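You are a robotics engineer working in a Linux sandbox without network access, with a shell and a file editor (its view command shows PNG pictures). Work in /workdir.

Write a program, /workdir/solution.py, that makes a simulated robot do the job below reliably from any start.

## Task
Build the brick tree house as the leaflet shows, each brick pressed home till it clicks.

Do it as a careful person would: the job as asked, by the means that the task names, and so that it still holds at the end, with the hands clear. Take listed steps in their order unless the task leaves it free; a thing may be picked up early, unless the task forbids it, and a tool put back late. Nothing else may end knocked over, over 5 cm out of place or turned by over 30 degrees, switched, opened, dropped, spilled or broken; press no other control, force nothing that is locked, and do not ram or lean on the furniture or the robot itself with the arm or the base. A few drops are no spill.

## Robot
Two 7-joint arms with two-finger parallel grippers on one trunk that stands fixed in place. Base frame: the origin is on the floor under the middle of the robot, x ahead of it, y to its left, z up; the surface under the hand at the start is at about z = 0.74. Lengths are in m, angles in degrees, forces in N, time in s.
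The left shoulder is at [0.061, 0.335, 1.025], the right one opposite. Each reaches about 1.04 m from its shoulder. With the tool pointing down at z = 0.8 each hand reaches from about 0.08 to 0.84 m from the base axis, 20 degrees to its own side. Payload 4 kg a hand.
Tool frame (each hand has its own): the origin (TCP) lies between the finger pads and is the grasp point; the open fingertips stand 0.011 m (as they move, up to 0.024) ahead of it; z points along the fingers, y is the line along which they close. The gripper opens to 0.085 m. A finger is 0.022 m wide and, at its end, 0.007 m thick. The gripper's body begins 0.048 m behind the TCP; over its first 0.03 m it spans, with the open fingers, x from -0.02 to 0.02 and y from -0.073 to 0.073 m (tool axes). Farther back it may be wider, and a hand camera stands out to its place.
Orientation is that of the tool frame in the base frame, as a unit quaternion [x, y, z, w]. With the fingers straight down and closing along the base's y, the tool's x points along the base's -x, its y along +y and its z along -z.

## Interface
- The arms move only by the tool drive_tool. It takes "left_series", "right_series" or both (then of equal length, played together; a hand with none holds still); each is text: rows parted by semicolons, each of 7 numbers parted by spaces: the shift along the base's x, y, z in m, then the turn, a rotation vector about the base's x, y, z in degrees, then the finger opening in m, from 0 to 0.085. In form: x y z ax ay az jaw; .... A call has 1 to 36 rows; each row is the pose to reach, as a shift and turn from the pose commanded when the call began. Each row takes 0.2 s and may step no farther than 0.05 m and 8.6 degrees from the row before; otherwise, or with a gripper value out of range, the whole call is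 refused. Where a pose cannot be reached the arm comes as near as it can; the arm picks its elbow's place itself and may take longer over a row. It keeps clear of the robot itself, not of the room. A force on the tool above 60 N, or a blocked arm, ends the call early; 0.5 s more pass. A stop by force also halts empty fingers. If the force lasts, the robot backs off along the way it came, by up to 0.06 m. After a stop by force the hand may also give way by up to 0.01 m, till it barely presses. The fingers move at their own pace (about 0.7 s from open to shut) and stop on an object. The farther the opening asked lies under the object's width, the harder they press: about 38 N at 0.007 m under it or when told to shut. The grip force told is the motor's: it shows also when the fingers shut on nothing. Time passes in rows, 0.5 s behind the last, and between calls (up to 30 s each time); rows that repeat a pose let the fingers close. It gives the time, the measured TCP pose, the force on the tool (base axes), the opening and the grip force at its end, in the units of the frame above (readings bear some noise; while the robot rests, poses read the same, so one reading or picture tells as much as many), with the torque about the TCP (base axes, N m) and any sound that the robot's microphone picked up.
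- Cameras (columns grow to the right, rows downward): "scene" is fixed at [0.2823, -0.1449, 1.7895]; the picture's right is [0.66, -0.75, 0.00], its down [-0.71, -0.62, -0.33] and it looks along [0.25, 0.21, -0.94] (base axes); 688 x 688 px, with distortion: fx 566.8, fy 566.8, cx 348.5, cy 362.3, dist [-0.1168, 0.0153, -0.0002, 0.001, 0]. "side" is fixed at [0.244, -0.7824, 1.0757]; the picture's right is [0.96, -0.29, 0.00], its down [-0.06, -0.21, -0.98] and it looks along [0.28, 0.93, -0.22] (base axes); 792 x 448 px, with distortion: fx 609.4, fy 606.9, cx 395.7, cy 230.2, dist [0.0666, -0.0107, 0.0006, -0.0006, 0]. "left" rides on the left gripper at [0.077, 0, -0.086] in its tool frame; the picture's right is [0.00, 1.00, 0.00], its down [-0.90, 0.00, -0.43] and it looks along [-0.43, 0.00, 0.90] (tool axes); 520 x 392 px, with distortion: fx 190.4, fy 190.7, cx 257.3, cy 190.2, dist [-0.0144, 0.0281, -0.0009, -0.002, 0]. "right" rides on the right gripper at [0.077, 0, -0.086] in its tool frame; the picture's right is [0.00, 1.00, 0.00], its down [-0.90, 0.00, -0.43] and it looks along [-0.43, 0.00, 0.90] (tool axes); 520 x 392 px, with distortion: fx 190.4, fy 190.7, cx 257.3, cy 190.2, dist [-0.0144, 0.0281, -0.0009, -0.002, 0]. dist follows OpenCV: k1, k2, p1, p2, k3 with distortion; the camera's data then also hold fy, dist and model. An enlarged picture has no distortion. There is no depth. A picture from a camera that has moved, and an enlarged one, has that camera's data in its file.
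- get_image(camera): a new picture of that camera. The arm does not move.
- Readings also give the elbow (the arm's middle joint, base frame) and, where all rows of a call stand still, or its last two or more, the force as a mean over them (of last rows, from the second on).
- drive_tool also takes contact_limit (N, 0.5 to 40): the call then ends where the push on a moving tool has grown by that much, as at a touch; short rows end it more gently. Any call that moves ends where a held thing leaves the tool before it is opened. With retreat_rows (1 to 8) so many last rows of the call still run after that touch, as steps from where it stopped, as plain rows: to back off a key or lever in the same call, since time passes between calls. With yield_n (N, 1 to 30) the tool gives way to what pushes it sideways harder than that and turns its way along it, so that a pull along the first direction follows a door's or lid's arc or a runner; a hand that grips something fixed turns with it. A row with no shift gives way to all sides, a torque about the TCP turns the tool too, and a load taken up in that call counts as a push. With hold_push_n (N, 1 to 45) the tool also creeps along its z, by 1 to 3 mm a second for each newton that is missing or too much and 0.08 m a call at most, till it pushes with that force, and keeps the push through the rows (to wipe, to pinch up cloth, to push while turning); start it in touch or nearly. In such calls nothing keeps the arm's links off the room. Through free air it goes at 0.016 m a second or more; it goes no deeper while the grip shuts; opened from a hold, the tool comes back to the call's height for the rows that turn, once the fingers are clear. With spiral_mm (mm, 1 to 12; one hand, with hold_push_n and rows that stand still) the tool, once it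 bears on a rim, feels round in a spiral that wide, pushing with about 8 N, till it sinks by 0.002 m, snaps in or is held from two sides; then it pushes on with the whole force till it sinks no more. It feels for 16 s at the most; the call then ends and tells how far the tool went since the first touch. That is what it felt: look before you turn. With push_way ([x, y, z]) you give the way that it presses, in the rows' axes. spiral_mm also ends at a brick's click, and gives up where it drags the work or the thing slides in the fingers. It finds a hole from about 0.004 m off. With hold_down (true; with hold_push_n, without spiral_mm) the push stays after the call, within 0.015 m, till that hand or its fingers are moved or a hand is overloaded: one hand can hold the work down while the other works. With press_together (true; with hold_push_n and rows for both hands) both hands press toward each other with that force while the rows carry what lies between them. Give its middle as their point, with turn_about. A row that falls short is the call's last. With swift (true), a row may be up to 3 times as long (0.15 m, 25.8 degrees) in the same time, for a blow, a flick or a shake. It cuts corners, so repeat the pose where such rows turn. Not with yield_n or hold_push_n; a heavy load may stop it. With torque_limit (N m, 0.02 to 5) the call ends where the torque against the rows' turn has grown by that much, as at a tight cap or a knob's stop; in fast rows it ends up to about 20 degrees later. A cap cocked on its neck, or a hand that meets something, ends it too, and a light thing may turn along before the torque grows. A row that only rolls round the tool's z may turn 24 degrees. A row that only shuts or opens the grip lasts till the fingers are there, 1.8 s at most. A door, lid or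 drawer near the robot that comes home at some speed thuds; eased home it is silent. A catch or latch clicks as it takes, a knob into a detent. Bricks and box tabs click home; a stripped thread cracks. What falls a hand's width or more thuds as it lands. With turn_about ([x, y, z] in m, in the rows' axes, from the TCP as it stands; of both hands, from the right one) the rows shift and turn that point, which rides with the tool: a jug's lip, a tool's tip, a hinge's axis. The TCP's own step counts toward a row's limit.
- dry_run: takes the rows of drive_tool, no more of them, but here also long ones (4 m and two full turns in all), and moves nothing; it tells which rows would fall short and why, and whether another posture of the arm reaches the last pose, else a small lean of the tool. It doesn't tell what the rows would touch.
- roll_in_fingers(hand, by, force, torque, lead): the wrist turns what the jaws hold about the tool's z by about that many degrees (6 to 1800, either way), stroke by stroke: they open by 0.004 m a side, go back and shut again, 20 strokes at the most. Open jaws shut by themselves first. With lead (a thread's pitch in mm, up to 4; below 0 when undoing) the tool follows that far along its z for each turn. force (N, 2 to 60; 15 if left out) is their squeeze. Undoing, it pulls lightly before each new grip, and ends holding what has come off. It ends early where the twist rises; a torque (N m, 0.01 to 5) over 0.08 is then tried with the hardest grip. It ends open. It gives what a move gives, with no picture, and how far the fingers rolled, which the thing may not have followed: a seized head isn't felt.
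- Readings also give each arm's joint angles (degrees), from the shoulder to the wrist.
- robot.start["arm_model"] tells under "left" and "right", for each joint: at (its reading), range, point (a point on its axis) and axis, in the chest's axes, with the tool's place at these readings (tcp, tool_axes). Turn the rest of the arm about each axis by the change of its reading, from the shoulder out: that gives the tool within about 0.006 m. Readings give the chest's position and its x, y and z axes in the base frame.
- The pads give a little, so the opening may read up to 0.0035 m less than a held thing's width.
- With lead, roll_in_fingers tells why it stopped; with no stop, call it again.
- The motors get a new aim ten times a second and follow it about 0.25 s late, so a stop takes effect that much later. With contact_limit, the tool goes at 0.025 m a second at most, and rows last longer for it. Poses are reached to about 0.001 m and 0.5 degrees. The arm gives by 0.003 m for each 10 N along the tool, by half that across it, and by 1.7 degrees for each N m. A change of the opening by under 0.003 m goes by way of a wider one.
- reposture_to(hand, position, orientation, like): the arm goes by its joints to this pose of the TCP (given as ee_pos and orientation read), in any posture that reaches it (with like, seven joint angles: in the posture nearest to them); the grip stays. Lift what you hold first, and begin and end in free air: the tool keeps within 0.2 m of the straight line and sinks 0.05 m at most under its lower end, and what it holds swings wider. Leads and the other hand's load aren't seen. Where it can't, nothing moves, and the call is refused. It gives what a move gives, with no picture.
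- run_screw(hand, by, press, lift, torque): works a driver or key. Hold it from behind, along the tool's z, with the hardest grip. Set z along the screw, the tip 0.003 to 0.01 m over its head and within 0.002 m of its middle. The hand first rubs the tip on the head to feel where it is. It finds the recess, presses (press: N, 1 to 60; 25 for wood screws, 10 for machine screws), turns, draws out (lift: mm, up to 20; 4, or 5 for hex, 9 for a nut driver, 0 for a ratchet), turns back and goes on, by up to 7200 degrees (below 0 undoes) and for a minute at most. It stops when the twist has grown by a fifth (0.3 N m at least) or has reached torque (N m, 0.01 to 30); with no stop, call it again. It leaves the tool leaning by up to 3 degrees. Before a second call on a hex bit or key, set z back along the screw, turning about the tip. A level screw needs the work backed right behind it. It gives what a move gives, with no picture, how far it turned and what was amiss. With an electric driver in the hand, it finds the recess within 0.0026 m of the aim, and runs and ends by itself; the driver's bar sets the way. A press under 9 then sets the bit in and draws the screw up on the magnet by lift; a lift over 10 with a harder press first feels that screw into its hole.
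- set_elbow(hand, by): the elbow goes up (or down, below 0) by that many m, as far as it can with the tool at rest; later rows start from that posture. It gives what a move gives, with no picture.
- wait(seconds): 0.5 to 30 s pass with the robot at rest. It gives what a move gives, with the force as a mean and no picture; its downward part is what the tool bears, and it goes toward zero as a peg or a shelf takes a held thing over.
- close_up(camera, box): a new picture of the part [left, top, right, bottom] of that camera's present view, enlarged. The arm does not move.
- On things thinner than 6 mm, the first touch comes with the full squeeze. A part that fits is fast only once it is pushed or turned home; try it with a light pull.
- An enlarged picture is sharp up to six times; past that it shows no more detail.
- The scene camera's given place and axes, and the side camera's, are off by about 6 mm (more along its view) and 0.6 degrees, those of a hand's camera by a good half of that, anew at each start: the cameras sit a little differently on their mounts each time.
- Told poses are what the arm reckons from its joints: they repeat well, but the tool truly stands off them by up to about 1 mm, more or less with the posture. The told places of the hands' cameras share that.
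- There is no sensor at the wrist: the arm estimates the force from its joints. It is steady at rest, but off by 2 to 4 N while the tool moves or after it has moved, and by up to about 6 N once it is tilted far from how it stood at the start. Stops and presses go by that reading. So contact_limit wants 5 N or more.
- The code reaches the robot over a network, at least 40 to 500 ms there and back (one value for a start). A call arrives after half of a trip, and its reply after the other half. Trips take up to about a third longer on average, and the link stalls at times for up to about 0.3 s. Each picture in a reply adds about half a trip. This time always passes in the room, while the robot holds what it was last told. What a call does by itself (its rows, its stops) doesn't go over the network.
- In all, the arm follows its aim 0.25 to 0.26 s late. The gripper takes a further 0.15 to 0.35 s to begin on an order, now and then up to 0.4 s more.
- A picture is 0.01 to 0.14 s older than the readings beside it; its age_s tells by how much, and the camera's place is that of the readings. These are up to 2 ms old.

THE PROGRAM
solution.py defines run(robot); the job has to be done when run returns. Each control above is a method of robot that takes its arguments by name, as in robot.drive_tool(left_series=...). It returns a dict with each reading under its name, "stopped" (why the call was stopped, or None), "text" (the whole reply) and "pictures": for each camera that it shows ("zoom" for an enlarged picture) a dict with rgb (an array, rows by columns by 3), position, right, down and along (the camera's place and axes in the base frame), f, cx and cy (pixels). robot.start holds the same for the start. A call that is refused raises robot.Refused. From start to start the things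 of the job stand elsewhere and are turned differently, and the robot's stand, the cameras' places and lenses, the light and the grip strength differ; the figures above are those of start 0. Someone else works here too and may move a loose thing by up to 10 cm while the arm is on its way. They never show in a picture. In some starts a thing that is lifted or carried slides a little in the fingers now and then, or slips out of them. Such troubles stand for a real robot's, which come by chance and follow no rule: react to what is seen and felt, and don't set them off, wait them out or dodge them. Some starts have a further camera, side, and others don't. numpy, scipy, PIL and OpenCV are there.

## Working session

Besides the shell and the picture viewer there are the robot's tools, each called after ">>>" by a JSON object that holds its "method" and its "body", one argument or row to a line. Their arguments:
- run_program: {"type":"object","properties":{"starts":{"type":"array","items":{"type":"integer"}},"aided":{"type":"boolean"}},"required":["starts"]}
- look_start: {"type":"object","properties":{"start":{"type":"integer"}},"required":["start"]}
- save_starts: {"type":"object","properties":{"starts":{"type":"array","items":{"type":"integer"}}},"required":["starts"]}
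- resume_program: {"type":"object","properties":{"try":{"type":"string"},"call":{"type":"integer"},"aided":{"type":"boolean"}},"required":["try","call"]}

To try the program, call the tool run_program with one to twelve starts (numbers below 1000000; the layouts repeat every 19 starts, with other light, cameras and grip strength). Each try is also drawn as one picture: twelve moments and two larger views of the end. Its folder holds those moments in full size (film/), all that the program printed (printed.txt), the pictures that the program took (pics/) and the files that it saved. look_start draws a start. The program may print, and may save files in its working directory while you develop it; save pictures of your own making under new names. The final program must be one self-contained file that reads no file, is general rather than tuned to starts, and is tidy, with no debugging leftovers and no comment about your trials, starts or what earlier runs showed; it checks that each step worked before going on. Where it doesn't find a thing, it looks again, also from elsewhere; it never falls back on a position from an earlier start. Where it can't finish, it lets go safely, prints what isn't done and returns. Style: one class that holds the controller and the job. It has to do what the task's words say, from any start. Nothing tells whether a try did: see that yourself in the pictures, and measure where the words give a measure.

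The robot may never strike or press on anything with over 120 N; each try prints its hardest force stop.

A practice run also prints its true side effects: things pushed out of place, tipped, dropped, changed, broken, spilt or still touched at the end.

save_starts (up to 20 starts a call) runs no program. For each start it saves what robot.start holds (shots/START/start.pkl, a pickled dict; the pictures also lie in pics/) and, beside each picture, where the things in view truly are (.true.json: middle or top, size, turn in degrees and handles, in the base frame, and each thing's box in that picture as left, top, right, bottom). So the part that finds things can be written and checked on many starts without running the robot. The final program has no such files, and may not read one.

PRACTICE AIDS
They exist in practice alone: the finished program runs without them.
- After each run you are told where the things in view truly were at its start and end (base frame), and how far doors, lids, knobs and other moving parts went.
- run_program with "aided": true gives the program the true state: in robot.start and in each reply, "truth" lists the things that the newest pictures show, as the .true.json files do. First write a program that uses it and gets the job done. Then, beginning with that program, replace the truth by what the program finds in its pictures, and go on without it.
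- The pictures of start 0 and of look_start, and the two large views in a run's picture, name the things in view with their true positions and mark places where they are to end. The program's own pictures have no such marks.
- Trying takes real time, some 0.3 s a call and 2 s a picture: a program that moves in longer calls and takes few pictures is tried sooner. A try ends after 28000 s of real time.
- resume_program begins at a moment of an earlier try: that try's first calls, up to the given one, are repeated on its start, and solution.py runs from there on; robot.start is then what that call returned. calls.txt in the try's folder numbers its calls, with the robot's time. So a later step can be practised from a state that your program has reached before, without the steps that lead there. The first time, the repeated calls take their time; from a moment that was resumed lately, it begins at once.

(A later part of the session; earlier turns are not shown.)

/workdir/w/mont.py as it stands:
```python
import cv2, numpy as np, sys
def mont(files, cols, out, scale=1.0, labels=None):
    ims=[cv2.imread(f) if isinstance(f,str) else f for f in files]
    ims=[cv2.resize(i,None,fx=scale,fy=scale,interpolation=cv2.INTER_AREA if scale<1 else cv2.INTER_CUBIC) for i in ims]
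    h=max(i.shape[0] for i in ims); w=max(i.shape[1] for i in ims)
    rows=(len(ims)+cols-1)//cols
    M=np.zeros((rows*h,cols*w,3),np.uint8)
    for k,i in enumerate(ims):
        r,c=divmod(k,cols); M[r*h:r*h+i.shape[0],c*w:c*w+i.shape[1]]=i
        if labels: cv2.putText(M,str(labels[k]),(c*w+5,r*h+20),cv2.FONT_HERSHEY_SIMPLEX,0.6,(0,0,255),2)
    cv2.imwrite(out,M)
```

```bash
cd /workdir/w; cat p2_fit.py p3_find.py
```

```text
# ---------------------------------------------------------------- fitting shapes to pictures

def camera_of(picture):
    axes = np.c_[picture["right"], picture["down"], picture["along"]]
    return pose(picture["position"], Rotation.from_matrix(axes).as_matrix())


def make_view(picture, offset, tool, opening):
    """A hand camera's enlarged picture, with the camera's pose and the fingers that hide part of it."""
    rgb, fingers = picture["rgb"].astype(np.float32), hand_boxes(opening)[:8]
    view = SimpleNamespace(rgb=rgb, camera=camera_of(picture) @ pose(offset), f=picture["f"], blurred={},
                           centre=np.array([picture["cx"], picture["cy"]]), size=np.array(rgb.shape[1::-1]),
                           blockers=[(box_planes(*box), tool, -0.002) for box in fingers])
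    view.hidden = np.any([paint(view, apply(tool, box_corners(*box)), 0.004) for box in fingers], 0)
    hsv = balanced(view)
    view.masks = {colour: colour_mask(hsv, colour) & ~view.hidden for colour in COLOURS}
    return view


def project(view, points):
    local = apply(inverse(view.camera), points)
    return view.f * local[..., :2] / np.maximum(local[..., 2:], 1e-3) + view.centre


def unproject(view, pixels, height):
    """The points at a height that are seen at these pixels."""
    pixels = np.asarray(pixels, float)
    rays = np.concatenate([(pixels - view.centre) / view.f, np.ones(pixels.shape[:-1] + (1,))], -1)
    rays = rays @ view.camera[:3, :3].T
    return view.camera[:3, 3] + rays * (height - view.camera[2, 3]) / np.minimum(rays[..., 2:], -1e-3)


def in_picture(view, pixels, margin=2):
    return ((pixels > margin) & (pixels < view.size - 1 - margin)).all(-1)


def pixels_per_metre(view, point):
    return view.f / max(apply(inverse(view.camera), point)[2], 0.02)


def behind_solid(eye, points, planes, shrink):
    """Which of the points are hidden from the eye by a convex solid."""
    room = planes[:, 3] - shrink - planes[:, :3] @ eye
    rate = (points - eye) @ planes[:, :3].T
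    share = room / np.where(np.abs(rate) < 1e-12, 1e-12, rate)
    enter = np.where(rate < 0, share, 0).max(1)
    return enter < np.where(rate >= 0, share, 1).min(1).clip(max=1)


def behind_studs(eye, points, solid):
    """Which of the points (in a part's frame, as the eye) are hidden by its studs."""
    rays = eye - points
    rise = np.where(np.abs(rays[:, 2]) < 1e-9, 1e-9, rays[:, 2])
    span = np.sort([(solid.height + z - points[:, 2]) / rise for z in (0, STUD_HEIGHT - 0.0002)], 0).clip(0, 1)
    to_stud = solid.studs[None] - points[:, None, :2]
    nearest = (to_stud * rays[:, None, :2]).sum(2) / (rays[:, :2] ** 2).sum(1)[:, None].clip(1e-12)
    nearest = nearest.clip(span[0][:, None], span[1][:, None])
    miss = ((to_stud - nearest[..., None] * rays[:, None, :2]) ** 2).sum(2).min(1)
    return (span[1] > span[0]) & (miss < (STUD_RADIUS - 0.0003) ** 2)


def seen_edges(view, parts, frame, blockers=()):
    """The edge points of a group of parts that the camera sees, in the group's frame."""
    eye = apply(inverse(frame), view.camera[:3, 3])
    found = []
    for kind, place in parts:
        solid, local_eye = shape(kind), apply(inverse(place), eye)
        rays = unit(local_eye - solid.points)
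        first, second = ((rays * normals).sum(1) for normals in solid.faces)
        keep = np.where(solid.concave, np.minimum(first, second) > 0.15, np.maximum(first, second) > 0.03)
        rim = keep & solid.on_body if len(solid.studs) > 16 else keep.copy()
        keep[rim] = ~behind_studs(local_eye, solid.points[rim], solid)
        found.append(np.c_[apply(place, solid.points[keep]), solid.tangents[keep] @ place[:3, :3].T,
                           solid.on_body[keep]])
    found = np.concatenate(found)
    found = found[in_picture(view, project(view, apply(frame, found[:, :3])))]
    solids = [(shape(kind).planes, frame @ place, 0.0003) for kind, place in parts]
    for planes, place, shrink in solids + list(blockers) + view.blockers:
        back = inverse(place)
        found = found[~behind_solid(apply(back, view.camera[:3, 3]), apply(back @ frame, found[:, :3]), planes, shrink)]
    return SimpleNamespace(points=found[:, :3], tangents=found[:, 3:6], on_body=found[:, 6] > 0)


def edge_pixels(view, edges, frame):
    """Where edge points fall in the picture, and the edges' normals there."""
    pixels = project(view, apply(frame, edges.points))
    along = unit(project(view, apply(frame, edges.points + 1e-4 * edges.tangents)) - pixels)
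    return pixels, along[:, ::-1] * (1, -1)


def edge_profiles(view, pixels, normals, reach, step):
    """The strength of colour change across each edge point, at offsets up to reach."""
    if step not in view.blurred:
        view.blurred[step] = cv2.GaussianBlur(view.rgb + 8, (0, 0), 0.75 * step)
    count = int(np.ceil(reach / step)) + 2
    offsets = np.arange(-count, count + 1) * step
    grid = (pixels[:, None] + normals[:, None] * offsets[None, :, None]).astype(np.float32)
    sideways = (normals[:, None, ::-1] * (step, -step)).astype(np.float32)
    values = sum(cv2.remap(view.blurred[step], grid + k * sideways, None, cv2.INTER_LINEAR,
                           borderMode=cv2.BORDER_REPLICATE) for k in (-1, 0, 1)) / 3
    values *= 8 / np.sqrt(values.mean(1, keepdims=True))
    return offsets[1:-1], np.linalg.norm(values[:, 2:] - values[:, :-2], axis=2)


def edge_matches(view, pixels, normals, spread):
    """For each edge point the offset of the likeliest edge in the picture, and that edge's weight."""
    step = max(1, int(spread / 2))
    offsets, strength = edge_profiles(view, pixels, normals, 2.5 * spread, step)
    before, here, after = strength[:, :-2], strength[:, 1:-1], strength[:, 2:]
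    exact = offsets[1:-1] + step * 0.5 * (after - before) / np.maximum(2 * here - before - after, 1e-6)
    weight = ((here >= before) & (here > after)) * here ** 2 / (here ** 2 + 100)
    best = (weight * np.sqrt(here) * np.exp(-0.5 * (exact / spread).clip(-9, 9) ** 2)).argmax(1)
    rows = np.arange(len(pixels))
    return np.where(weight[rows, best] > 0, exact[rows, best], 0), weight[rows, best]


def best_shift(view, edges, frame, reach):
    """Slide a pose across the line of sight, by up to reach, to where its edges lie on the picture's."""
    scale = pixels_per_metre(view, frame[:3, 3])
    step = max(1, round(0.0006 * scale))
    image = cv2.GaussianBlur(16 * np.sqrt(view.rgb + 8), (0, 0), 0.9 * step)
    slopes = [cv2.Sobel(image, cv2.CV_32F, *order, scale=step / 4) for order in ((1, 0), (0, 1))]
    pixels, normals = edge_pixels(view, edges, frame)
    pick = slice(None, None, max(1, len(pixels) // 500))
    pixels, normals, weight = pixels[pick], normals[pick], np.where(edges.on_body[pick], 1, 0.5)
    span = np.arange(-round(reach * scale / step), round(reach * scale / step) + 1) * step
    shifts = np.array(list(product(span, span)))
    grid = (pixels[:, None] + shifts[None]).astype(np.float32)
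    change = sum(cv2.remap(slope, grid, None, cv2.INTER_NEAREST) * normals[:, k, None, None]
                 for k, slope in enumerate(slopes))
    strength = np.linalg.norm(change, axis=2)
    shift = shifts[(weight @ (strength / (strength + 25))).argmax()]
    return shifted(frame, view.camera[:3, :2] @ shift / scale)


def fit(view, parts, frame, slack, spreads, blockers=(), search=0.0):
    """Move a group of parts from a first pose till its edges lie on those of the picture.

    slack tells how far the first pose may be off along (m) and about (degrees) its own axes;
    spreads are the shrinking distances (m) within which an edge is looked for.
    """
    first, stiffness = frame, np.diag(1 / np.r_[slack[:3], np.radians(slack[3:])] ** 2)
    result = SimpleNamespace(pose=frame, score=0.0, rim=0.0, count=0)
    edges = seen_edges(view, parts, frame, blockers)
    if len(edges.points) < 20:
        return result
    if search:
        frame = best_shift(view, edges, frame, search)
    scale = pixels_per_metre(view, apply(frame, edges.points.mean(0)))
    for index, spread in enumerate(spreads):
        if index == len(spreads) // 2 or index == len(spreads) - 1:
            edges = seen_edges(view, parts, frame, blockers)
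            if len(edges.points) < 20:
                return result
        share = np.where(edges.on_body, 1, 0.4 if spread < 0.0012 else 0.1)
        spread = max(spread * scale, 0.7)
        pixels, normals = edge_pixels(view, edges, frame)
        offsets, weight = edge_matches(view, pixels, normals, spread)
        weight = weight * share
        to_camera = inverse(view.camera) @ frame
        local = apply(to_camera, edges.points)
        pull = np.c_[normals, -(normals * local[:, :2]).sum(1) / local[:, 2]] * view.f / local[:, 2:]
        pull = pull @ to_camera[:3, :3]
        jacobian = np.c_[pull, np.cross(edges.points, pull)]
        so_far = inverse(first) @ frame
        so_far, move = np.r_[so_far[:3, 3], np.radians(turn_of(so_far))], np.zeros(6)
        for _ in range(4):
            robust = weight / (1 + ((offsets - jacobian @ move) / (0.6 * spread)) ** 2) / (1.5 * spread) ** 2
            move = np.linalg.solve((jacobian.T * robust) @ jacobian + stiffness,
                                   jacobian.T @ (robust * offsets) - stiffness @ so_far)
        frame = frame @ pose(move[:3], np.degrees(move[3:]))
    tolerance = max(0.0003 * scale, 0.6)
    offsets, weight = edge_matches(view, *edge_pixels(view, edges, frame), tolerance)
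    merit = weight * np.exp(-0.5 * (offsets / tolerance) ** 2)
    score = np.average(merit, weights=np.where(edges.on_body, 1, 0.4))
    rim = merit[edges.on_body].sum() / max(edges.on_body.sum(), 1)
    return SimpleNamespace(pose=frame, score=float(score), rim=float(rim), count=len(merit))


# ---------------------------------------------------------------- finding loose parts

TABLE, BOARD = 0.740, 0.751
BOARD_HALF = np.array([0.175, 0.450])

# colour: ranges of hue, of saturation and of brightness beside the table's; glare turns brown to a pinkish grey
COLOURS = {
    "red": [((-25, 9), (0.22, 1.0), (0.15, 9))],
    "brown": [((9, 31), (0.16, 0.78), (0.03, 0.62)), ((5, 26), (0.12, 0.33), (0.5, 0.85)),
              ((-45, 21), (0.05, 0.18), (0.3, 1.0))],
    "orange": [((11, 29), (0.50, 1.0), (0.62, 9)), ((11, 29), (0.78, 1.0), (0.35, 9))],
    "yellow": [((30, 52), (0.52, 1.0), (0.35, 9))],
    "light green": [((66, 92), (0.22, 1.0), (0.20, 9))],
    "green": [((104, 160), (0.12, 1.0), (0.08, 9))],
    "blue": [((205, 250), (0.12, 1.0), (0.10, 9))],
}
COARSE = (0.002, 0.002, 0.0015, 0.001, 0.0007, 0.0005, 0.0003, 0.0003)
FINE = (0.001, 0.0007, 0.0005, 0.0003, 0.0002, 0.0002)


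def paint(view, points, grow=0.0):
    """The mask of the outline round some points, grown by so many m."""
    mask = np.zeros(view.size[::-1], np.uint8)
    hull = cv2.convexHull((project(view, points).clip(-4000, 4000) * 16).astype(np.int32))
    cv2.fillConvexPoly(mask, hull, 1, shift=4)
    if grow:
        width = max(1, round(2 * abs(grow) * pixels_per_metre(view, np.mean(points, 0))))
        cv2.polylines(mask, [hull], True, int(grow > 0), width, shift=4)
    return mask > 0


def balanced(view):
    """Hue, saturation and brightness, measured against the pale table top in the picture."""
    rgb = cv2.GaussianBlur(view.rgb, (0, 0), 0.8) + 1
    sample = rgb[::4, ::4][~view.hidden[::4, ::4]]
    ground = np.median(sample[sample.sum(1) >= np.percentile(sample.sum(1), 60)], 0)
    share = sample / ground
    pale = sample[(share.min(1) > 0.75 * share.max(1)) & (share.max(1) > 0.55) & (sample.max(1) < 250)]
    ground = np.median(pale, 0) if len(pale) > 100 else ground
    hsv = cv2.cvtColor((rgb / ground * (1, 0.97, 0.88)).astype(np.float32), cv2.COLOR_RGB2HSV)
    hsv[..., 0] = (hsv[..., 0] + 60) % 360 - 60
    return hsv


def colour_mask(hsv, colour):
    return np.any([((hsv >= np.array(ranges)[:, 0]) & (hsv <= np.array(ranges)[:, 1])).all(-1)
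                   for ranges in COLOURS[colour]], 0)


def find_board(views):
    """The pose of the building board, which is a little yellower than the table round it."""
    cell = 0.002
    axes = np.arange(0.30, 1.05, cell), np.arange(-0.65, 0.90, cell)
    grid = np.stack(np.meshgrid(*axes, [BOARD], indexing="ij"), -1)[:, :, 0]
    steps = np.zeros((2,) + grid.shape[:2], np.float32)
    for view in views:
        rgb = cv2.GaussianBlur(view.rgb, (0, 0), 1) + 4
        pale = (rgb.min(2) > 0.55 * rgb.max(2)) & (rgb.mean(2) > 70) & ~view.hidden
        tint = np.where(pale, np.log(rgb[..., :2].mean(2) / rgb[..., 2]), np.nan).astype(np.float32)
        tint = cv2.remap(tint, project(view, grid).astype(np.float32), None, cv2.INTER_LINEAR, borderValue=np.nan)
        for axis in (0, 1):
            step = sum(np.roll(tint, -k, axis) - np.roll(tint, k, axis) for k in (1, 2, 3)) / 3
            steps[axis] += np.where(np.abs(step) < 0.25, step.clip(-0.1, 0.1), 0)
    found = []
    for yaw in np.arange(-12, 12.1, 0.5):
        turn = pose((0, 0, BOARD), (0, 0, yaw))
        cells = (apply(turn, grid)[..., :2] - grid[0, 0, :2]) / cell
        middle, strength = np.zeros(3), 0.0
        for axis, half in enumerate(np.round(BOARD_HALF / cell).astype(int)):
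            step = cv2.remap(steps[axis], cells[..., ::-1].astype(np.float32), None, cv2.INTER_LINEAR).sum(1 - axis)
            gain = 2 * step[:-2 * half] - step[2 * half:]
            middle[axis], strength = axes[axis][gain.argmax()] + BOARD_HALF[axis], strength + gain.max()
        found.append((strength, turn @ pose(middle)))
    return max(found, key=lambda entry: entry[0])


@lru_cache(None)
def resting_turns(kind):
    """The ways a part may lie, in families: upright, upside down, on a side or end, propped on an edge."""
    solid = shape(kind)
    step = min(11.25, 0.25 / solid.half[0])

    def spun(tip, span, coarser=1.0):
        return [pose(turn=(0, 0, yaw)) @ pose(turn=tip) for yaw in np.arange(0, span, step * coarser)]

    families = [spun((0, 0, 0), solid.period)]
    if kind == "base plate":
        return families
    families.append(spun((0, 142 if solid.sloped else 180, 0), solid.period))
    if solid.height == BRICK:
        tips = [(90, 0, 0)] + [(0, -90, 0)] * (solid.period != 90) + [(-90, 0, 0)] * solid.sloped
        families += [spun(tip, 360) for tip in tips]
    lean = min(22, 0.55 / solid.half[0])
    families.append([pose(turn=lean * np.array([np.cos(way), np.sin(way), 0])) @ turn
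                     for way in np.radians(np.arange(0, 360, 45)) for turn in spun((0, 0, 0), solid.period, 1.4)])
    return families


def outline_guesses(view, kind, evidence, pixel):
    """For each way of lying, the poses whose outlines best cover a patch of colour near a pixel.

    evidence is 1 where the picture has the colour, -1 where it has not and 0 where that is unknown.
    """
    solid = shape(kind)
    shrink = min(1.0, 700 / pixels_per_metre(view, unproject(view, pixel, BOARD)))
    border = round(2.4 * solid.half[0] * 700) + 12
    small = cv2.resize(evidence, None, fx=shrink, fy=shrink, interpolation=cv2.INTER_AREA)
    small = cv2.copyMakeBorder(small, *[2 * border] * 4, cv2.BORDER_CONSTANT, value=0)
    middle = np.round(pixel * shrink).astype(int) + 2 * border
    window = small[middle[1] - border:middle[1] + border + 1, middle[0] - border:middle[0] + border + 1]
    guesses = []
    for family in resting_turns(kind):
        ranked = []
        for turn in family:
            points = apply(turn, solid.outline - solid.centre)
            height = BOARD - 0.003 - points[:, 2].min()
            outline = (project(view, points + unproject(view, pixel, height)) - pixel) * shrink
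            half = min(int(np.abs(outline).max()) + 5, border)
            inside, around = np.zeros((2, 2 * half + 1, 2 * half + 1), np.uint8)
            hull = cv2.convexHull(((outline + half) * 16).astype(np.int32))
            cv2.polylines(around, [hull], True, 1, 7, shift=4)
            cv2.fillConvexPoly(inside, hull, 1, shift=4)
            template = np.where(inside, 1, -1.0 * around).astype(np.float32)
            _, value, _, at = cv2.minMaxLoc(cv2.matchTemplate(window, template, cv2.TM_CCORR))
            spot = (middle - border + at + half + 0.5 - 2 * border) / shrink - 0.5
            ranked.append((value / np.abs(template).sum(),
                           shifted(turn, unproject(view, spot, height) - apply(turn, solid.centre))))
        ranked.sort(key=lambda entry: -entry[0])
        guesses += ranked[:2 + len(family) // 15]
    return [(value, kind, frame) for value, frame in guesses]


def solids_of(parts):
    return [(shape(part.kind).planes, part.pose, 0.0003) for part in parts]


def share_seen(view, kind, frame, blockers):
    """How much of a part's upper outline lies open to the camera."""
    points = apply(frame, shape(kind).outline)
    points = points[points[:, 2] >= min(points[:, 2].min() + 0.003, points[:, 2].max())]
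    seen = in_picture(view, project(view, points))
    seen[seen] = ~view.hidden[tuple(project(view, points[seen]).astype(int).T[::-1])]
    for planes, place, shrink in blockers:
        seen &= ~behind_solid(apply(inverse(place), view.camera[:3, 3]), apply(inverse(place), points), planes, shrink)
    return float(seen.mean())


def sighting(view, kind, frame, blockers, search=0.003, play=(8, 8, 8)):
    """Fit a loose part from a rough pose. Its merit is 0 where it can't be that part."""
    solid = shape(kind)
    found = fit(view, [(kind, np.eye(4))], frame, (0.008, 0.008, 0.008, *play), COARSE, blockers, search)
    outline = apply(found.pose, solid.outline)
    inside = paint(view, outline)
    around = paint(view, outline, 0.005) & ~inside
    shown = {colour: mask[inside].sum() for colour, mask in view.masks.items()}
    spill = view.masks[solid.colour][around].sum() / max(around.sum(), 1)
    possible = (TABLE - 0.014 < outline[:, 2].min() < BOARD + 0.16
                and shown[solid.colour] > max(0.25 * (inside & ~view.hidden).sum(), 0.7 * max(shown.values())))
    usual = 1.0 if found.pose[2, 2] > 0.8 else 0.93
    return SimpleNamespace(kind=kind, pose=found.pose, merit=found.score * (1 - 0.7 * spill) * possible * usual,
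                           seen=share_seen(view, kind, found.pose, blockers), mask=inside)


def polished(view, part, blockers):
    """A weak fit may have caught the wrong edges: tip it every way and fit again while that helps."""
    while part.merit < 0.66 and part.seen > 0.9 and part.kind != "base plate":
        middle = pose(shape(part.kind).centre)
        best = max((sighting(view, part.kind, part.pose @ middle @ pose(turn=turn) @ inverse(middle), blockers)
                    for turn in 14 * np.r_[np.eye(3), -np.eye(3)]), key=lambda other: other.merit)
        if best.merit < part.merit + 0.02:
            break
        part = best
    return part


def levelled(view, part, blockers):
    """A tilt is hard to tell from straight above: take a part to lie flat unless that fits far worse."""
    middle = pose(shape(part.kind).centre)
    frame = part.pose @ middle
    upward = np.abs(frame[2, :3]).argmax() == np.arange(3)
    axis = frame[:3, :3] @ (upward * np.sign(frame[2, :3]))
    frame[:3, :3] = pose(turn=turn_between(axis, UP))[:3, :3] @ frame[:3, :3]
    flat = sighting(view, part.kind, frame @ inverse(middle), blockers, play=np.where(upward, 8, 0.02))
    if flat.merit < 0.74 * part.merit:
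        return part
    flat.merit = max(flat.merit, part.merit)
    return flat


def recognise(view, known, colours=tuple(COLOURS)):
    """The loose parts in a picture other than the known ones, and (size, place) of all patches of colour."""
    found, patches, masks = [], [], view.masks
    covered = view.hidden.copy()
    for part in known:
        area = paint(view, apply(part.pose, shape(part.kind).outline), 0.003)
        covered |= area & masks["green"] if part.kind == "base plate" else area
    for colour in colours:
        others = np.any([mask for name, mask in masks.items() if name != colour], 0)
        tried = np.zeros_like(covered)
        while True:
            mask = cv2.morphologyEx((masks[colour] & ~covered).astype(np.uint8), cv2.MORPH_OPEN, np.ones((2, 2)))
            mask = cv2.morphologyEx(mask, cv2.MORPH_CLOSE, np.ones((7, 7)))
            _, labels, stats, middles = cv2.connectedComponentsWithStats(mask & ~tried)
            if len(stats) < 2 or stats[1:, cv2.CC_STAT_AREA].max() < 100:
                break
            largest = 1 + stats[1:, cv2.CC_STAT_AREA].argmax()
            patch, place = labels == largest, unproject(view, middles[largest], BOARD)
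            area = patch.sum() / pixels_per_metre(view, place) ** 2
            patches.append((area, place))
            evidence = np.where(mask, 1, np.where(covered | others, 0, -1)).astype(np.float32)
            guesses = [guess for kind in KINDS if KINDS[kind][0] == colour
                       and 0.15 < area / (4 * shape(kind).half[:2].prod()) < 6
                       and length(place - view.camera[:3, 3]) < 0.8
                       for guess in outline_guesses(view, kind, evidence, middles[largest])]
            least = max([0.25] + [value - 0.2 for value, _, _ in guesses])
            blockers = solids_of(known + found)
            parts = [sighting(view, kind, frame, blockers) for value, kind, frame in guesses if value > least]
            parts = sorted((part for part in parts if part.merit > 0.2), key=lambda part: -part.merit)
            parts = [polished(view, part, blockers) for part in parts[:2 if parts and parts[0].merit < 0.66 else 1]]
            parts = [part for part in parts if part.merit > 0.3 and (part.mask & patch & ~covered).sum() > 80]
            if parts:
                found.append(levelled(view, max(parts, key=lambda part: part.merit), blockers))
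                covered |= cv2.dilate(found[-1].mask.astype(np.uint8), np.ones((5, 5))) > 0
            else:
                tried |= patch
    return found, patches


def lies_flat(part):
    return np.abs(part.pose[2, :3]).max() > np.cos(np.radians(1.5))


def over(point, part, margin):
    """Whether a point stands within a margin of a part, as seen from above."""
    return bool(np.linalg.norm((skin_of([part]) - point)[:, :2], axis=1).min() < margin)


def same_place(a, b):
    return (abs(lowest(a.kind, a.pose) - lowest(b.kind, b.pose)) < 0.018
            and (over(centre_of(a), b, 0.008) or over(centre_of(b), a, 0.008)))
```

```bash
cd /workdir/w; cat p4_arm.py trace.py sum.sh v3.py v1.py ex.py
```

```text
# ---------------------------------------------------------------- the arms and their room

SIDES = {"left": 1, "right": -1}
SHOULDER = np.array([0.061, 0.335, 1.025])
UPPER_ARM, FOREARM, WRIST_TO_TCP = 0.421, 0.314, 0.310
STRETCH, ELBOW_OUT = 0.722, 15
DOWN = np.diag([1.0, -1.0, -1.0])
WIDE = 0.085


def shoulder(hand):
    return SHOULDER * (1, SIDES[hand], 1)


def range_of(hand, points):
    """How far points are from a shoulder, as seen from above."""
    return np.linalg.norm((points - shoulder(hand))[..., :2], axis=-1)


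def wrist_of(tool):
    return tool[:3, 3] - WRIST_TO_TCP * tool[:3, 2]


def tool_pose(place, yaw, lean=(0, 0, 0)):
    """The tool pointing down with its x axis (the camera's side) toward yaw, then tipped by lean."""
    return pose(place, lean) @ pose(turn=(0, 0, yaw)) @ pose(turn=DOWN)


def posture(hand, tool, elbow=None):
    """How the arm stands at a tool pose, with the elbow where it is told or else up and a little out.

    The yaw is counted on from the forearm's heading, so that turning from one yaw to
    another never runs through the wrist's end stop.
    """
    wrist = wrist_of(tool)
    stretch = length(wrist - shoulder(hand))
    if elbow is None:
        way = unit(wrist - shoulder(hand))
        along = min((UPPER_ARM ** 2 - FOREARM ** 2 + stretch ** 2) / (2 * stretch), UPPER_ARM)
        up = Rotation.from_rotvec(-SIDES[hand] * ELBOW_OUT * way, degrees=True).apply(unit(UP - way[2] * way))
        elbow = shoulder(hand) + along * way + np.sqrt(UPPER_ARM ** 2 - along ** 2) * up
    lean = turn_between(-UP, tool[:3, 2])
    forearm, side = apply(pose(turn=-lean), [wrist - elbow, tool[:3, 0]])
    heading = np.degrees(np.arctan2(forearm[1], forearm[0]))
    twist = wrapped(np.degrees(np.arctan2(side[1], side[0])) - heading)
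    return SimpleNamespace(stretch=stretch, bend=angle_between(wrist - elbow, tool[:3, 2]),
                           twist=twist, yaw=heading + twist, lean=lean)


def strain(hand, tool):
    """How near to its limits the arm stands at a tool pose: 0 is easy, inf is out of reach."""
    if not 0.33 < length(wrist_of(tool) - shoulder(hand)) < STRETCH:
        return np.inf
    arm = posture(hand, tool)
    if not 20 < arm.bend < 108 or abs(arm.twist) > 150:
        return np.inf
    return (abs(arm.twist) / 180) ** 2 + max(0, arm.stretch - 0.69) * 20 + max(0, arm.bend - 95) / 20


def drawn_in(hand, tool):
    """The pose itself, or where that is too far, the nearest one at its height."""
    way = wrist_of(tool) - shoulder(hand)
    excess = length(way[:2]) - np.sqrt(max(STRETCH ** 2 - way[2] ** 2, 0))
    return shifted(tool, -max(excess, 0) * unit(way * (1, 1, 0)))


def path_through(hand, poses, step, elbow=None):
    """Tool poses at most a step apart, from the first of some poses through the others."""
    arms = [posture(hand, tool, None if index else elbow) for index, tool in enumerate(poses)]
    states = [np.r_[tool[:3, 3], arm.yaw, arm.lean] for tool, arm in zip(poses, arms)]
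    path = []
    for start, end in zip(states, states[1:]):
        way = end - start
        count = int(np.ceil(max(length(way[:3]) / step, (abs(way[3]) + length(way[4:])) / 8, 1)))
        path += [tool_pose(state[:3], state[3], state[4:]) for state in np.linspace(start, end, count + 1)[1:]]
    return path


def stances(hand, point, yaw):
    """Tool poses at a point: first upright and near a yaw, then leaning ever more toward the shoulder."""
    outward = unit((point - shoulder(hand)) * (1, 1, 0))
    choices = sorted(product(range(0, 51, 10), range(-180, 180, 20)), key=lambda pair: 4 * pair[0] + abs(pair[1]))
    return (tool_pose(point, yaw + turn, lean * np.cross(outward, UP)) for lean, turn in choices)


@lru_cache(None)
def hand_corners(opening):
    return np.concatenate([box_corners(*box) for box in hand_boxes(opening)])


def gap(boxes, frame, points):
    """The least distance, up to 0.03, from boxes that ride on a frame to some points; below 0 inside."""
    points = apply(inverse(frame), points)
    points = points[((points > boxes[:, 0].min(0) - 0.03) & (points < boxes[:, 1].max(0) + 0.03)).all(1)]
    return float(np.maximum(boxes[:, None, 0] - points, points - boxes[:, None, 1]).max(2).min(initial=0.03))


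def inside_board(board, points):
    """How far points are within the board's rim, as seen from above."""
    return (BOARD_HALF - np.abs(apply(inverse(board), points)[..., :2])).min(-1)


def ground_under(board, points):
    return np.where(inside_board(board, points) > -0.004, BOARD, TABLE)


def intrusion(board, points):
    """How deep points reach to where other things stand: the leaflet behind the board, low things beside it."""
    x, y, z = apply(inverse(board), points).T
    behind = x - BOARD_HALF[0] - 0.45 * (z + BOARD - TABLE)
    beside = np.minimum(np.abs(y) - BOARD_HALF[1] - 0.015, 0.065 - z)
    return max(0.0, behind.max(), beside.max())


@lru_cache(None)
def grips(kind):
    """The ways to hold a part: the tool's pose in the part's frame, the width held and a cost."""
    solid, found = shape(kind), []
    for axis, sign, angle in product(range(3), (1, -1), np.arange(0, 360, 7.5)):
        width = round(solid.box[1, axis] - solid.box[0, axis], 4)
        across = sign * np.eye(3)[axis]
        ahead = Rotation.from_rotvec(angle * across, degrees=True).apply(np.eye(3)[axis - 1])
        axes = np.c_[np.cross(across, ahead), across, ahead]
        middle = solid.box.mean(0) if axis == 2 else solid.centre
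        if solid.sloped:
            middle = middle + [(0, 0, -0.005), (0, 0, 0), (-0.008, 0, 0)][axis]
        awkward = axis == 2 or axis == 0 and solid.period != 90
        for back, shift in product((0, 0.001, 0.002, 0.003, 0.0045, 0.006), (0, -0.02, 0.02, -0.04, 0.04)):
            if (width < 0.07 and abs(shift) <= (solid.half[0] - 0.012) * (axis > 0)
                    and (solid.height == BRICK or back < 0.0011 + 0.011 * abs(axes[2, 0]))):
                tool = pose(middle + (shift, 0, 0) + (0.0026 - back - fingertip(width)) * ahead, axes)
                found.append(SimpleNamespace(tool=tool, width=width, cost=100 * back + 30 * abs(shift) + awkward,
                                             seats=not awkward and not shift and ahead[2] < -0.96))
    return found


def restings(kind):
    """How a part can be set down: the turn that rests it on a face, and the regrasps it then still needs."""
    solid = shape(kind)
    found = [(pose(), 0)]
    if solid.height == BRICK:
        found += [(pose(turn=(0, -90, 0)), 1)] + [(pose(turn=(0, 90, 0)), 1)] * (not solid.sloped)
        found += [(pose(turn=(sign * 90, 0, 0)), 1 + (solid.half[0] > 0.035)) for sign in (1, -1)]
    return found


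def cheapest(options, complete):
    """The best plan from options (cost, ...), where complete(...) gives a plan with a further cost, or None."""
    best = None
    for cost, *option in sorted(options, key=lambda entry: entry[0]):
        if best and cost > best.cost:
            break
        plan = complete(*option)
        if plan:
            plan.cost += cost
            best = plan if not best or plan.cost < best.cost else best
    return best


# ======== development only
import pickle, time, os
np.set_printoptions(precision=1, suppress=True, linewidth=200)
LOG = []; T0 = time.time(); B = TreeHouseBuilder; CALLS = [0]; TRUTH = {}
VERBOSE = open('trace.txt', 'w')
def say(s, *a):
    print('%5.0f c%-4d' % (s.readings['clock'], CALLS[0]), *a, file=VERBOSE, flush=True)
def mm(v): return np.asarray(v) * 1000
def brief(p):
    if p is None: return 'None'
    return '%s@%s tilt%.0f yaw%.0f m%.2f' % (p.kind, np.round(mm(centre_of(p))).astype(int), angle_between(p.pose[:3, 2], UP), np.degrees(np.arctan2(p.pose[1, 0], p.pose[0, 0])), getattr(p, 'merit', 0))
def wrap(name, before=None, after=None):
    f = getattr(B, name)
    def g(s, *a, **k):
        c = before(s, *a, **k) if before else None
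        t = time.process_time()
        try: r = f(s, *a, **k)
        except Exception as e:
            if not getattr(e, 'said', 0): say(s, '!!', name, repr(e)); e.said = 1
            raise
        if after: after(s, r, c, *a, **k)
        return r
    setattr(B, name, g)
class Spy:
    def __init__(s, r): s.r = r; s.start = r.start; s.Refused = r.Refused; s.last = None
    def __getattr__(s, n):
        def call(**k):
            CALLS[0] += 1; s.last = getattr(s.r, n)(**k); return s.last
        return call
def snap(s): return dict(board=s.board, plate=s.plate and s.plate.pose.copy(), built=s.built, loose=[(p.kind, p.pose.copy()) for p in s.loose], held=s.held and dict(vars(s.held)), offsets=dict(s.offset))
def _pic(s, r, c, point, span):
    rep = s.robot.last; pic = dict(rep['pictures']['zoom']); pic['rgb'] = cv2.imencode('.png', pic['rgb'])[1]
    LOG.append(dict(hand=s.hand, pic=pic, tool=s.tool(s.hand), jaw=round(s.readings[s.hand + '_grip_width'], 3), offset=s.offset[s.hand], truth=rep.get('truth'), call=CALLS[0], tag=STACK[-1] if STACK else '', **snap(s)))
    say(s, '  pic', len(LOG) - 1, LOG[-1]['tag'], s.hand, np.round(mm(point)), round(span, 2))
wrap('picture', after=_pic)
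STACK = []
def tagged(name):
    f = getattr(B, name)
    def g(s, *a, **k):
        STACK.append(name)
        try: return f(s, *a, **k)
        finally: STACK.pop()
    setattr(B, name, g)
for n in ('survey', 'take_stock', 'inspect', 'calibrate', 'find_plate', 'align', 'engage', 'proud', 'tamp', 'press', 'take', 'set_down', 'drag', 'release'): tagged(n)
def _drive(s, r, c, path, **k):
    R = s.readings; h = s.hand; e = s.tool(h); tag = STACK[-1] if STACK else ''
    extra = [l for l in R['text'].split('\n') if 'reach' in l or 'heard' in l or 'felt' in l]
    d, a = apart(e, path[-1]); s.peak = max(getattr(s, 'peak', 0), R[h + '_force'][2])
    if tag in ('press', 'engage', 'drag', 'tamp') or r or extra or d > 0.002 or a > 1:
        say(s, '   drive', tag, h, 'to', mm(path[-1][:3, 3]), 'err', mm((e - path[-1])[:3, 3]), '%.1fdeg' % a, 'F', R[h + '_force'], 'T', R[h + '_wrist_torque'], 'w', R[h + '_grip_width'], (r or '')[:110], [x[:120] for x in extra if 'stopped' not in x])
wrap('drive', after=_drive)
wrap('absorb', after=lambda s, r, c, v: say(s, '   fresh:', '; '.join(brief(p) for p in r), '| missing', len(s.missing())))
wrap('survey', after=lambda s, r, c: say(s, 'board', mm(s.board[:3, 3]), turn_of(s.board), 'plate', brief(s.plate), 'missing', s.missing()))
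wrap('calibrate', after=lambda s, r, c, h: say(s, 'offset', h, mm(s.offset[h])))
wrap('find_plate', after=lambda s, r, c: say(s, 'plate', brief(s.plate)))
wrap('fit_plate', after=lambda s, r, c, v, fr, *a, **k: say(s, '   plate fit %.2f rim %.2f n %d' % (r.score, r.rim, r.count), 'moved', mm((r.pose - fr)[:3, 3]), turn_of(r.pose @ inverse(fr))))
wrap('fit_held', before=lambda s, v: s.held.tool.copy(), after=lambda s, r, c, v: say(s, '   held scores ' + ' '.join('%.2f' % f.score for f in FITS[-6:]), 'moved(tool axes)', mm(apply(inverse(s.held.tool), shape(r.kind).centre) - apply(inverse(c), shape(r.kind).centre)), turn_of(inverse(s.held.tool) @ c)))
wrap('take', before=lambda s, p: say(s, 'TAKE', brief(p.part), p.hand, 'lean %.0f' % angle_between((p.part.pose @ p.grip.tool)[:3, 2], -UP), 'gripcost %.1f cost %.1f open %.3f' % (p.grip.cost, p.cost, p.opening), 'PUT ' + brief(placed(p.part.kind, p.put.pose)) if p.put else 'SEAT %d' % s.built))
wrap('drag', before=lambda s, p, sh: say(s, 'DRAG', brief(p), mm(sh)))
wrap('press', before=lambda s, seat: (setattr(s, 'peak', 0), setattr(s, 'c0', s.clicks), say(s, '  press seat', mm(seat[:3, 3]))), after=lambda s, r, c, seat: say(s, '  PRESSED', s.built, 'sunk %.1f' % mm(r), 'F %.0f' % s.peak, 'grip', s.readings[s.hand + '_gripper_force'], 'clicked' if s.clicks > s.c0 else '!! NO CLICK'))
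def _gauge(s, r, c):
    if r:
        st = apply(s.plate.pose, studs_under(s.built)); g = (apply(inverse(r.way), st) - st).mean(0); t = s.tool(s.hand)
        say(s, '   GAUGE', STACK[-1] if STACK else '', s.built, 'off(tool xy) %.2f %.2f' % tuple(mm(g @ t[:3, :2])), 'beside %.2f above %.2f %.2f' % (mm(r.beside), mm(r.above.min()), mm(r.above.max())), 'turn', turn_of(inverse(r.way)) @ t[:3, :3])
    else: say(s, '   !! GAUGE none')
wrap('gauge', after=_gauge)
wrap('proud', after=lambda s, r, c: say(s, '  PROUD', s.built, '!! None' if r is None else '%.2f' % mm(r), 'scores', ['%.2f' % f.score for f in FITS[-2:]], 'clicks', s.clicks, 'real %.0f cpu %.0f' % (time.time() - T0, time.process_time())))
wrap('tamp', before=lambda s: say(s, '  !! TAMP'))
FITS = []; _fit = fit
def fit(*a, **k):
    FITS[:] = FITS[-7:] + [_fit(*a, **k)]; return FITS[-1]
def run(robot):
    b = B(Spy(robot))
    try: b.run()
    finally:
        pickle.dump(LOG, open('log.pkl', 'wb')); print('real %.0f cpu %.0f sim %.0f pics %d calls %d' % (time.time() - T0, time.process_time(), b.readings['clock'], len(LOG), CALLS[0]))
MAX_TROUBLES = 2
#!/bin/bash
# sum.sh RUN: notable events of all starts of a run
for d in /workdir/runs/$1_start*; do echo "== $(basename $d)"; grep -h '!!\|DRAG\|PUT\|stopped in\|felt' $d/trace.txt | sed 's/ T \[[^]]*\]//; s/gripcost//; s/RuntimeError//' | cut -c1-${2:-170}; 
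python3 - $d <<'P'
import re,sys
t=open(sys.argv[1]+'/trace.txt').read()
print('   engage tries',''.join(str(len(re.findall(r'GAUGE engage %d '%i,t))) for i in range(15)),'F',' '.join(re.findall(r'PRESSED \d+ sunk \S+ F (\d+)',t)),'grip',set(re.findall(r'grip (\d+)\.\d',t)))
f=[(float(a),float(b)) for a,b in re.findall(r'plate fit (\S+) rim (\S+)',t)]; h=[max(map(float,x.split())) for x in re.findall(r'held scores ([\d. ]+) moved',t)]
if f and h: print('   min plate',sorted(min(x) for x in f)[:4],'min held',sorted(h)[:3],'proud',' '.join(re.findall(r'PROUD \d+ (\S+)',t)))
P
done
# v3.py run idx...: pictures with the fitted held part and model drawn in
from v1 import *
L=pickle.load(open('../runs/%s/log.pkl'%sys.argv[1],'rb')); ims=[]
for i in map(int,sys.argv[2:]):
    l=L[i]; v=view_of(l); n=L[min(i+1,len(L)-1)]
    items=[]; bl=[]
    if l['held']:
        h=l['held']; f=fit(v,[(h['kind'],np.eye(4))],l['tool']@inverse(h['tool']),(0.005,0.002,0.005,1,8,1),COARSE+FINE[-2:],(),0.003)
        items.append(([(h['kind'],np.eye(4))],f.pose)); bl=solids_of([placed(h['kind'],f.pose)])
    if l['plate'] is not None:
        b=l['built']+(l['tag']=='proud')
        p=fit(v,assembly(b),l['plate'],(0.004,0.004,0.003,0.3,0.3,3),COARSE+FINE[-2:],bl,0.004); items.append((assembly(b),p.pose,bl))
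    im=draw(g,v,items,k=1.5); cv2.putText(im,'%d %s'%(i,l['tag']),(5,20),0,0.7,(0,0,255),2); ims.append(im)
while len(ims)%2: ims.append(ims[0]*0)
cv2.imwrite('m1.png',np.vstack([np.hstack(ims[i:i+2]) for i in range(0,len(ims),2)]))
from dev import *
import numpy as np, cv2
g=load('p1_geometry','p2_fit','p3_find','p4_arm'); globals().update(g)
def view_of(l):
    pic=dict(l['pic']); pic['rgb']=cv2.imdecode(pic['rgb'],1)
    return make_view(pic,l['offset'],l['tool'],l['jaw'])
if __name__=='__main__':
    L=pickle.load(open('../runs/010_start0/log.pkl','rb'))
    ims=[]
    for i in (0,1):
        v=view_of(L[i]); h=L[i+1]['held']
        print(v.rgb.shape, v.f)
        im=draw(g,v,[([(h['kind'],np.eye(4))],L[i]['tool']@inverse(h['tool']))],k=3)
        raw=cv2.resize(v.rgb.astype(np.uint8)[...,::-1],None,fx=3,fy=3,interpolation=cv2.INTER_CUBIC)
        c=project(v,apply(L[i]['tool']@inverse(h['tool']),(0,0,0.01)))*3
        x,y=c.astype(int); ims.append(np.hstack([raw[y-350:y+300,x-350:x+350],im[y-350:y+300,x-350:x+350]]))
    cv2.imwrite('m1.png',np.vstack(ims))

def restore(robot, run_dir, index):
    L = pickle.load(open('/workdir/runs/%s/log.pkl' % run_dir, 'rb')); l = L[index]
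    st0 = pickle.load(open('/workdir/shots/%d/start.pkl' % (int(run_dir.split('start')[1]) % 19), 'rb'))
    class R: start = st0
    b = B(R); b.robot = Spy(robot)
    if 'left_ee_pos' in robot.start: b.readings = robot.start
    else: b.readings = b.robot.wait(seconds=0.5)
    b.aim = {h: b.tool(h) for h in SIDES}
    b.hand = l['hand']; b.offset = l['offsets']; b.board = l['board']; b.built = l['built']
    b.plate = placed('base plate', l['plate']); b.loose = [placed(k, p) for k, p in l['loose']]
    b.held = l['held'] and SimpleNamespace(**l['held'])
    if b.held: b.jaw[b.hand] = b.held.width - 0.009
    return b
def finish(b):
    pickle.dump(LOG, open('log.pkl', 'wb')); print('real %.0f cpu %.0f sim %.0f pics %d calls %d' % (time.time() - T0, time.process_time(), b.readings['clock'], len(LOG), CALLS[0]))
def show(b, seat, tag):
    h = b.hand; R = b.readings
    print(tag, 't%.1f' % R['clock'], mm((b.tool(h) - seat)[:3, 3]), turn_of(b.tool(h) @ inverse(seat)), 'F', R[h + '_force'], 'T', R[h + '_wrist_torque'], R.get('heard') or '', (R['stopped'] or '')[:100])
def measure(b, seat, p0):
    view = b.picture(apply(seat, (0.01, 0, 0.035)), 0.10 + shape(b.held.kind).half[0])
    t0 = b.held.tool.copy()
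    held = b.fit_held(view); pl = b.fit_plate(view, b.plate.pose, solids_of([held])); b.plate.pose = pl.pose
    s = pl.pose @ slot(b.built); r = turn_of(held.pose @ inverse(s)); 
    tilt = turn_between(s[:3, 2], held.pose[:3, 2]); yaw = np.degrees(np.arctan2(*(inverse(s) @ held.pose)[1::-1, 0]))
    print('      slot moved', mm((s - p0 @ slot(b.built))[:3, 3]).round(2), '%.1f' % turn_of(pl.pose @ inverse(p0))[2], '| brick off slot', ' '.join('%.2f' % v for v in mm((held.pose - s)[:3, 3])), 'tilt', tilt[:2], 'yaw %.1f' % ((yaw + 45) % 90 - 45), 'scores %.2f %.2f' % (pl.score, FITS[-1].rim))
```

```bash
cd /workdir/w; ls ../runs | tail -12; tail -42 ../runs/016_start9/trace.txt | cut -c1-230
```

```text
011_start0
012_start0
013_start0
014_start0
014_start13
015_start13
016_start1
016_start10
016_start12
016_start2
016_start3
016_start9
  446 c230  TAKE yellow 2x2@[577 244 761] tilt0 yaw10 m0.81 left lean 0 gripcost 0.0 cost 0.3 open 0.048 SEAT 7
  456 c236    pic 51 align left [538. -39. 847.] 0.12
  456 c236     held scores 0.80 0.80 0.79 0.80 0.50 0.80 moved(tool axes) [-0.2  0.3 -0.5] [ 0.2 -0.3  0.2]
  456 c236     plate fit 0.70 rim 0.72 n 1120 moved [-0.3  0.3  0.2] [-0.1 -0.   0. ]
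  456 c236     GAUGE align 7 off(tool xy) 0.56 0.94 beside 1.05 above 30.57 30.70 turn [-0.1 -0.3  0.4]
  459 c237     drive engage left to [542.3 -26.5 859.5] err [-0.2  0.2 -0.4] 0.3deg F [0.0, 0.3, 0.5] T [-0.17, 0.04, 0.19] w 0.0314  []
  461 c238     drive engage left to [541.3 -28.1 852.7] err [-0.  -0.2  2.7] 0.2deg F [1.3, 0.5, 4.1] T [-0.14, -0.04, 0.16] w 0.0314  []
  461 c239    pic 52 engage left [539. -38. 820.] 0.12
  461 c239     held scores 0.80 0.80 0.79 0.80 0.48 0.79 moved(tool axes) [0.4 0.2 0.4] [0.1 0.  0.1]
  461 c239     plate fit 0.70 rim 0.69 n 971 moved [-0.1  0.1 -0.3] [-0.1 -0.   0.2]
  461 c239     GAUGE engage 7 off(tool xy) 0.13 -0.08 beside 0.16 above 3.38 3.51 turn [0.3 0.1 0.1]
  461 c239    press seat [541.8 -28.5 851.5]
  463 c240     drive press left to [540.6 -27.5 848.7] err [ 0.6 -0.8  6.3] 0.3deg F [0.5, 1.5, 9.3] T [-0.12, -0.03, 0.17] w 0.0314  []
  465 c241     drive press left to [539.9 -27.  844.7] err [ 1.2 -1.1  7.5] 0.7deg F [0.4, 0.1, 10.9] T [-0.08, -0.11, 0.22] w 0.0314  []
  466 c242     drive press left to [539.2 -26.5 840.7] err [ 1.9 -1.8 11.2] 0.7deg F [0.4, 0.7, 15.7] T [-0.23, -0.08, 0.13] w 0.0314  ['heard: click']
  467 c243     drive press left to [541.8 -28.5 849.9] err [-0.5  0.3  2. ] 0.3deg F [-0.7, 1.4, 4.3] T [-0.12, -0.04, 0.15] w 0.0314  []
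  467 c243    PRESSED 7 sunk -0.4 F 16 grip 22.5 clicked
  469 c244     drive release left to [541.8 -28.5 849.9] err [-0.8  0.2  1.9] 0.3deg F [-0.4, 0.2, 0.2] T [-0.09, -0.03, 0.17] w 0.0455  []
  472 c247    pic 53 proud left [541. -28. 832.] 0.15
  472 c247     plate fit 0.74 rim 0.77 n 2093 moved [-0.4  0.2  0.3] [ 0.1  0.  -0. ]
  472 c247    PROUD 7 0.04 scores ['0.88', '0.88'] clicks 8 real 632 cpu 58
  476 c249    pic 54 inspect left [581. 338. 761.] 0.13
  476 c249     fresh: red 2x2@[582 338 761] tilt0 yaw40 m0.82 | missing 0
  476 c249  TAKE red 2x2@[582 338 761] tilt0 yaw40 m0.82 left lean 0 gripcost 0.0 cost 0.3 open 0.048 SEAT 8
  487 c255    pic 55 align left [545.  -7. 848.] 0.12
  487 c255     held scores 0.73 0.73 0.73 0.74 0.54 0.73 moved(tool axes) [1.5 0.6 0. ] [-0.1 -0.1  0.1]
  487 c255     plate fit 0.76 rim 0.81 n 1059 moved [ 0.3 -0.2 -0. ] [ 0. -0.  0.]
  487 c255     GAUGE align 8 off(tool xy) 0.94 1.20 beside 1.55 above 30.13 30.23 turn [-0.2 -0.2  0.3]
  490 c256     drive engage left to [548.6   5.7 860.2] err [ 0.   0.2 -0.4] 0.5deg F [-0.1, -0.5, 0.1] T [0.08, -0.05, 0.24] w 0.0314  []
  492 c257     drive engage left to [547.6   4.1 853.4] err [ 0.6 -0.1  2. ] 0.3deg F [-0.2, 0.3, 4.7] T [0.04, 0.05, 0.14] w 0.0314  []
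  492 c258    pic 56 engage left [546.  -6. 820.] 0.12
  492 c258     held scores 0.44 0.44 0.41 0.47 0.40 0.41 moved(tool axes) [ 3.5  1.2 -4.2] [-0.4 -2.8 -0.1]
  492 c258     plate fit 0.77 rim 0.81 n 913 moved [-0.6  0.2  0. ] [-0.   0.   0.1]
  492 c258     GAUGE engage 8 off(tool xy) 2.92 0.66 beside 3.04 above 6.71 7.64 turn [-0.5 -2.9 -0.2]
  494 c259     drive engage left to [548.2   3.7 858.4] err [0.1 0.3 0.9] 0.3deg F [-0.1, 0.0, -0.3] T [-0.1, -0.01, 0.04] w 0.0314  []
  496 c260     drive engage left to [548.9   8.  850.2] err [ 0.1 -0.4  4.7] 0.2deg F [-1.4, -0.9, 5.8] T [0.16, -0.03, 0.11] w 0.0314  []
  496 c261    pic 57 engage left [547.  -4. 820.] 0.12
  496 c261     held scores 0.45 0.44 0.55 0.52 0.46 0.61 moved(tool axes) [-5.8 -0.8 -1.6] [ -0.3 -17.4  -0.1]
  496 c261     plate fit 0.78 rim 0.81 n 954 moved [ 1.   1.8 -0.1] [-0.   0.   0.2]
  496 c261     GAUGE engage 8 off(tool xy) -5.58 0.12 beside 6.45 above 6.32 11.03 turn [ -0.1 -17.    0. ]
  498 c262     drive engage left to [549.5   7.6 855.2] err [-0.5 -0.  -0.3] 0.3deg F [-0.6, -0.8, 0.1] T [0.1, -0.15, 0.12] w 0.0314  []
  498 c263  !! drive Refused('row 1 steps farther than a row can; nothing moved')
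```

```bash
cd /workdir/w; cat dev.py | head -60; python3 v3.py 016_start9 55 56 57 52
```

```text
import sys,pickle,time,json,glob
sys.path.insert(0,'/workdir/w')
from mont import mont
def load(*names):
    g={}
    exec(compile(''.join(open(f'/workdir/w/{n}.py').read() for n in names),'parts','exec'),g)
    return g
NAMES={'green base plate':'base plate','brown two-by-two brick':'brown 2x2','orange two-by-eight building plate':'orange 2x8','red two-by-four brick':'red 2x4','red two-by-two brick':'red 2x2','yellow two-by-two brick':'yellow 2x2','blue two-by-two sloped brick':'blue slope','green two-by-six brick':'green 2x6','light green two-by-four brick':'light green 2x4','green two-by-two brick':'green 2x2'}
def draw(g,view,items,k=2,img=None):
    import cv2,numpy as np
    im=img if img is not None else cv2.resize(view.rgb.astype(np.uint8)[...,::-1],None,fx=k,fy=k,interpolation=cv2.INTER_CUBIC)
    for parts,T,*rest in items:
        e=g['seen_edges'](view,parts,T,rest[0] if rest else ())
        for p,b in zip(g['project'](view,g['apply'](T,e.points)),e.on_body):
            cv2.circle(im,tuple(np.round(((p+0.5)*k-0.5)*16).astype(int)),10,(255,0,255) if b else (255,255,0),-1,cv2.LINE_AA,4)
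    return im
```

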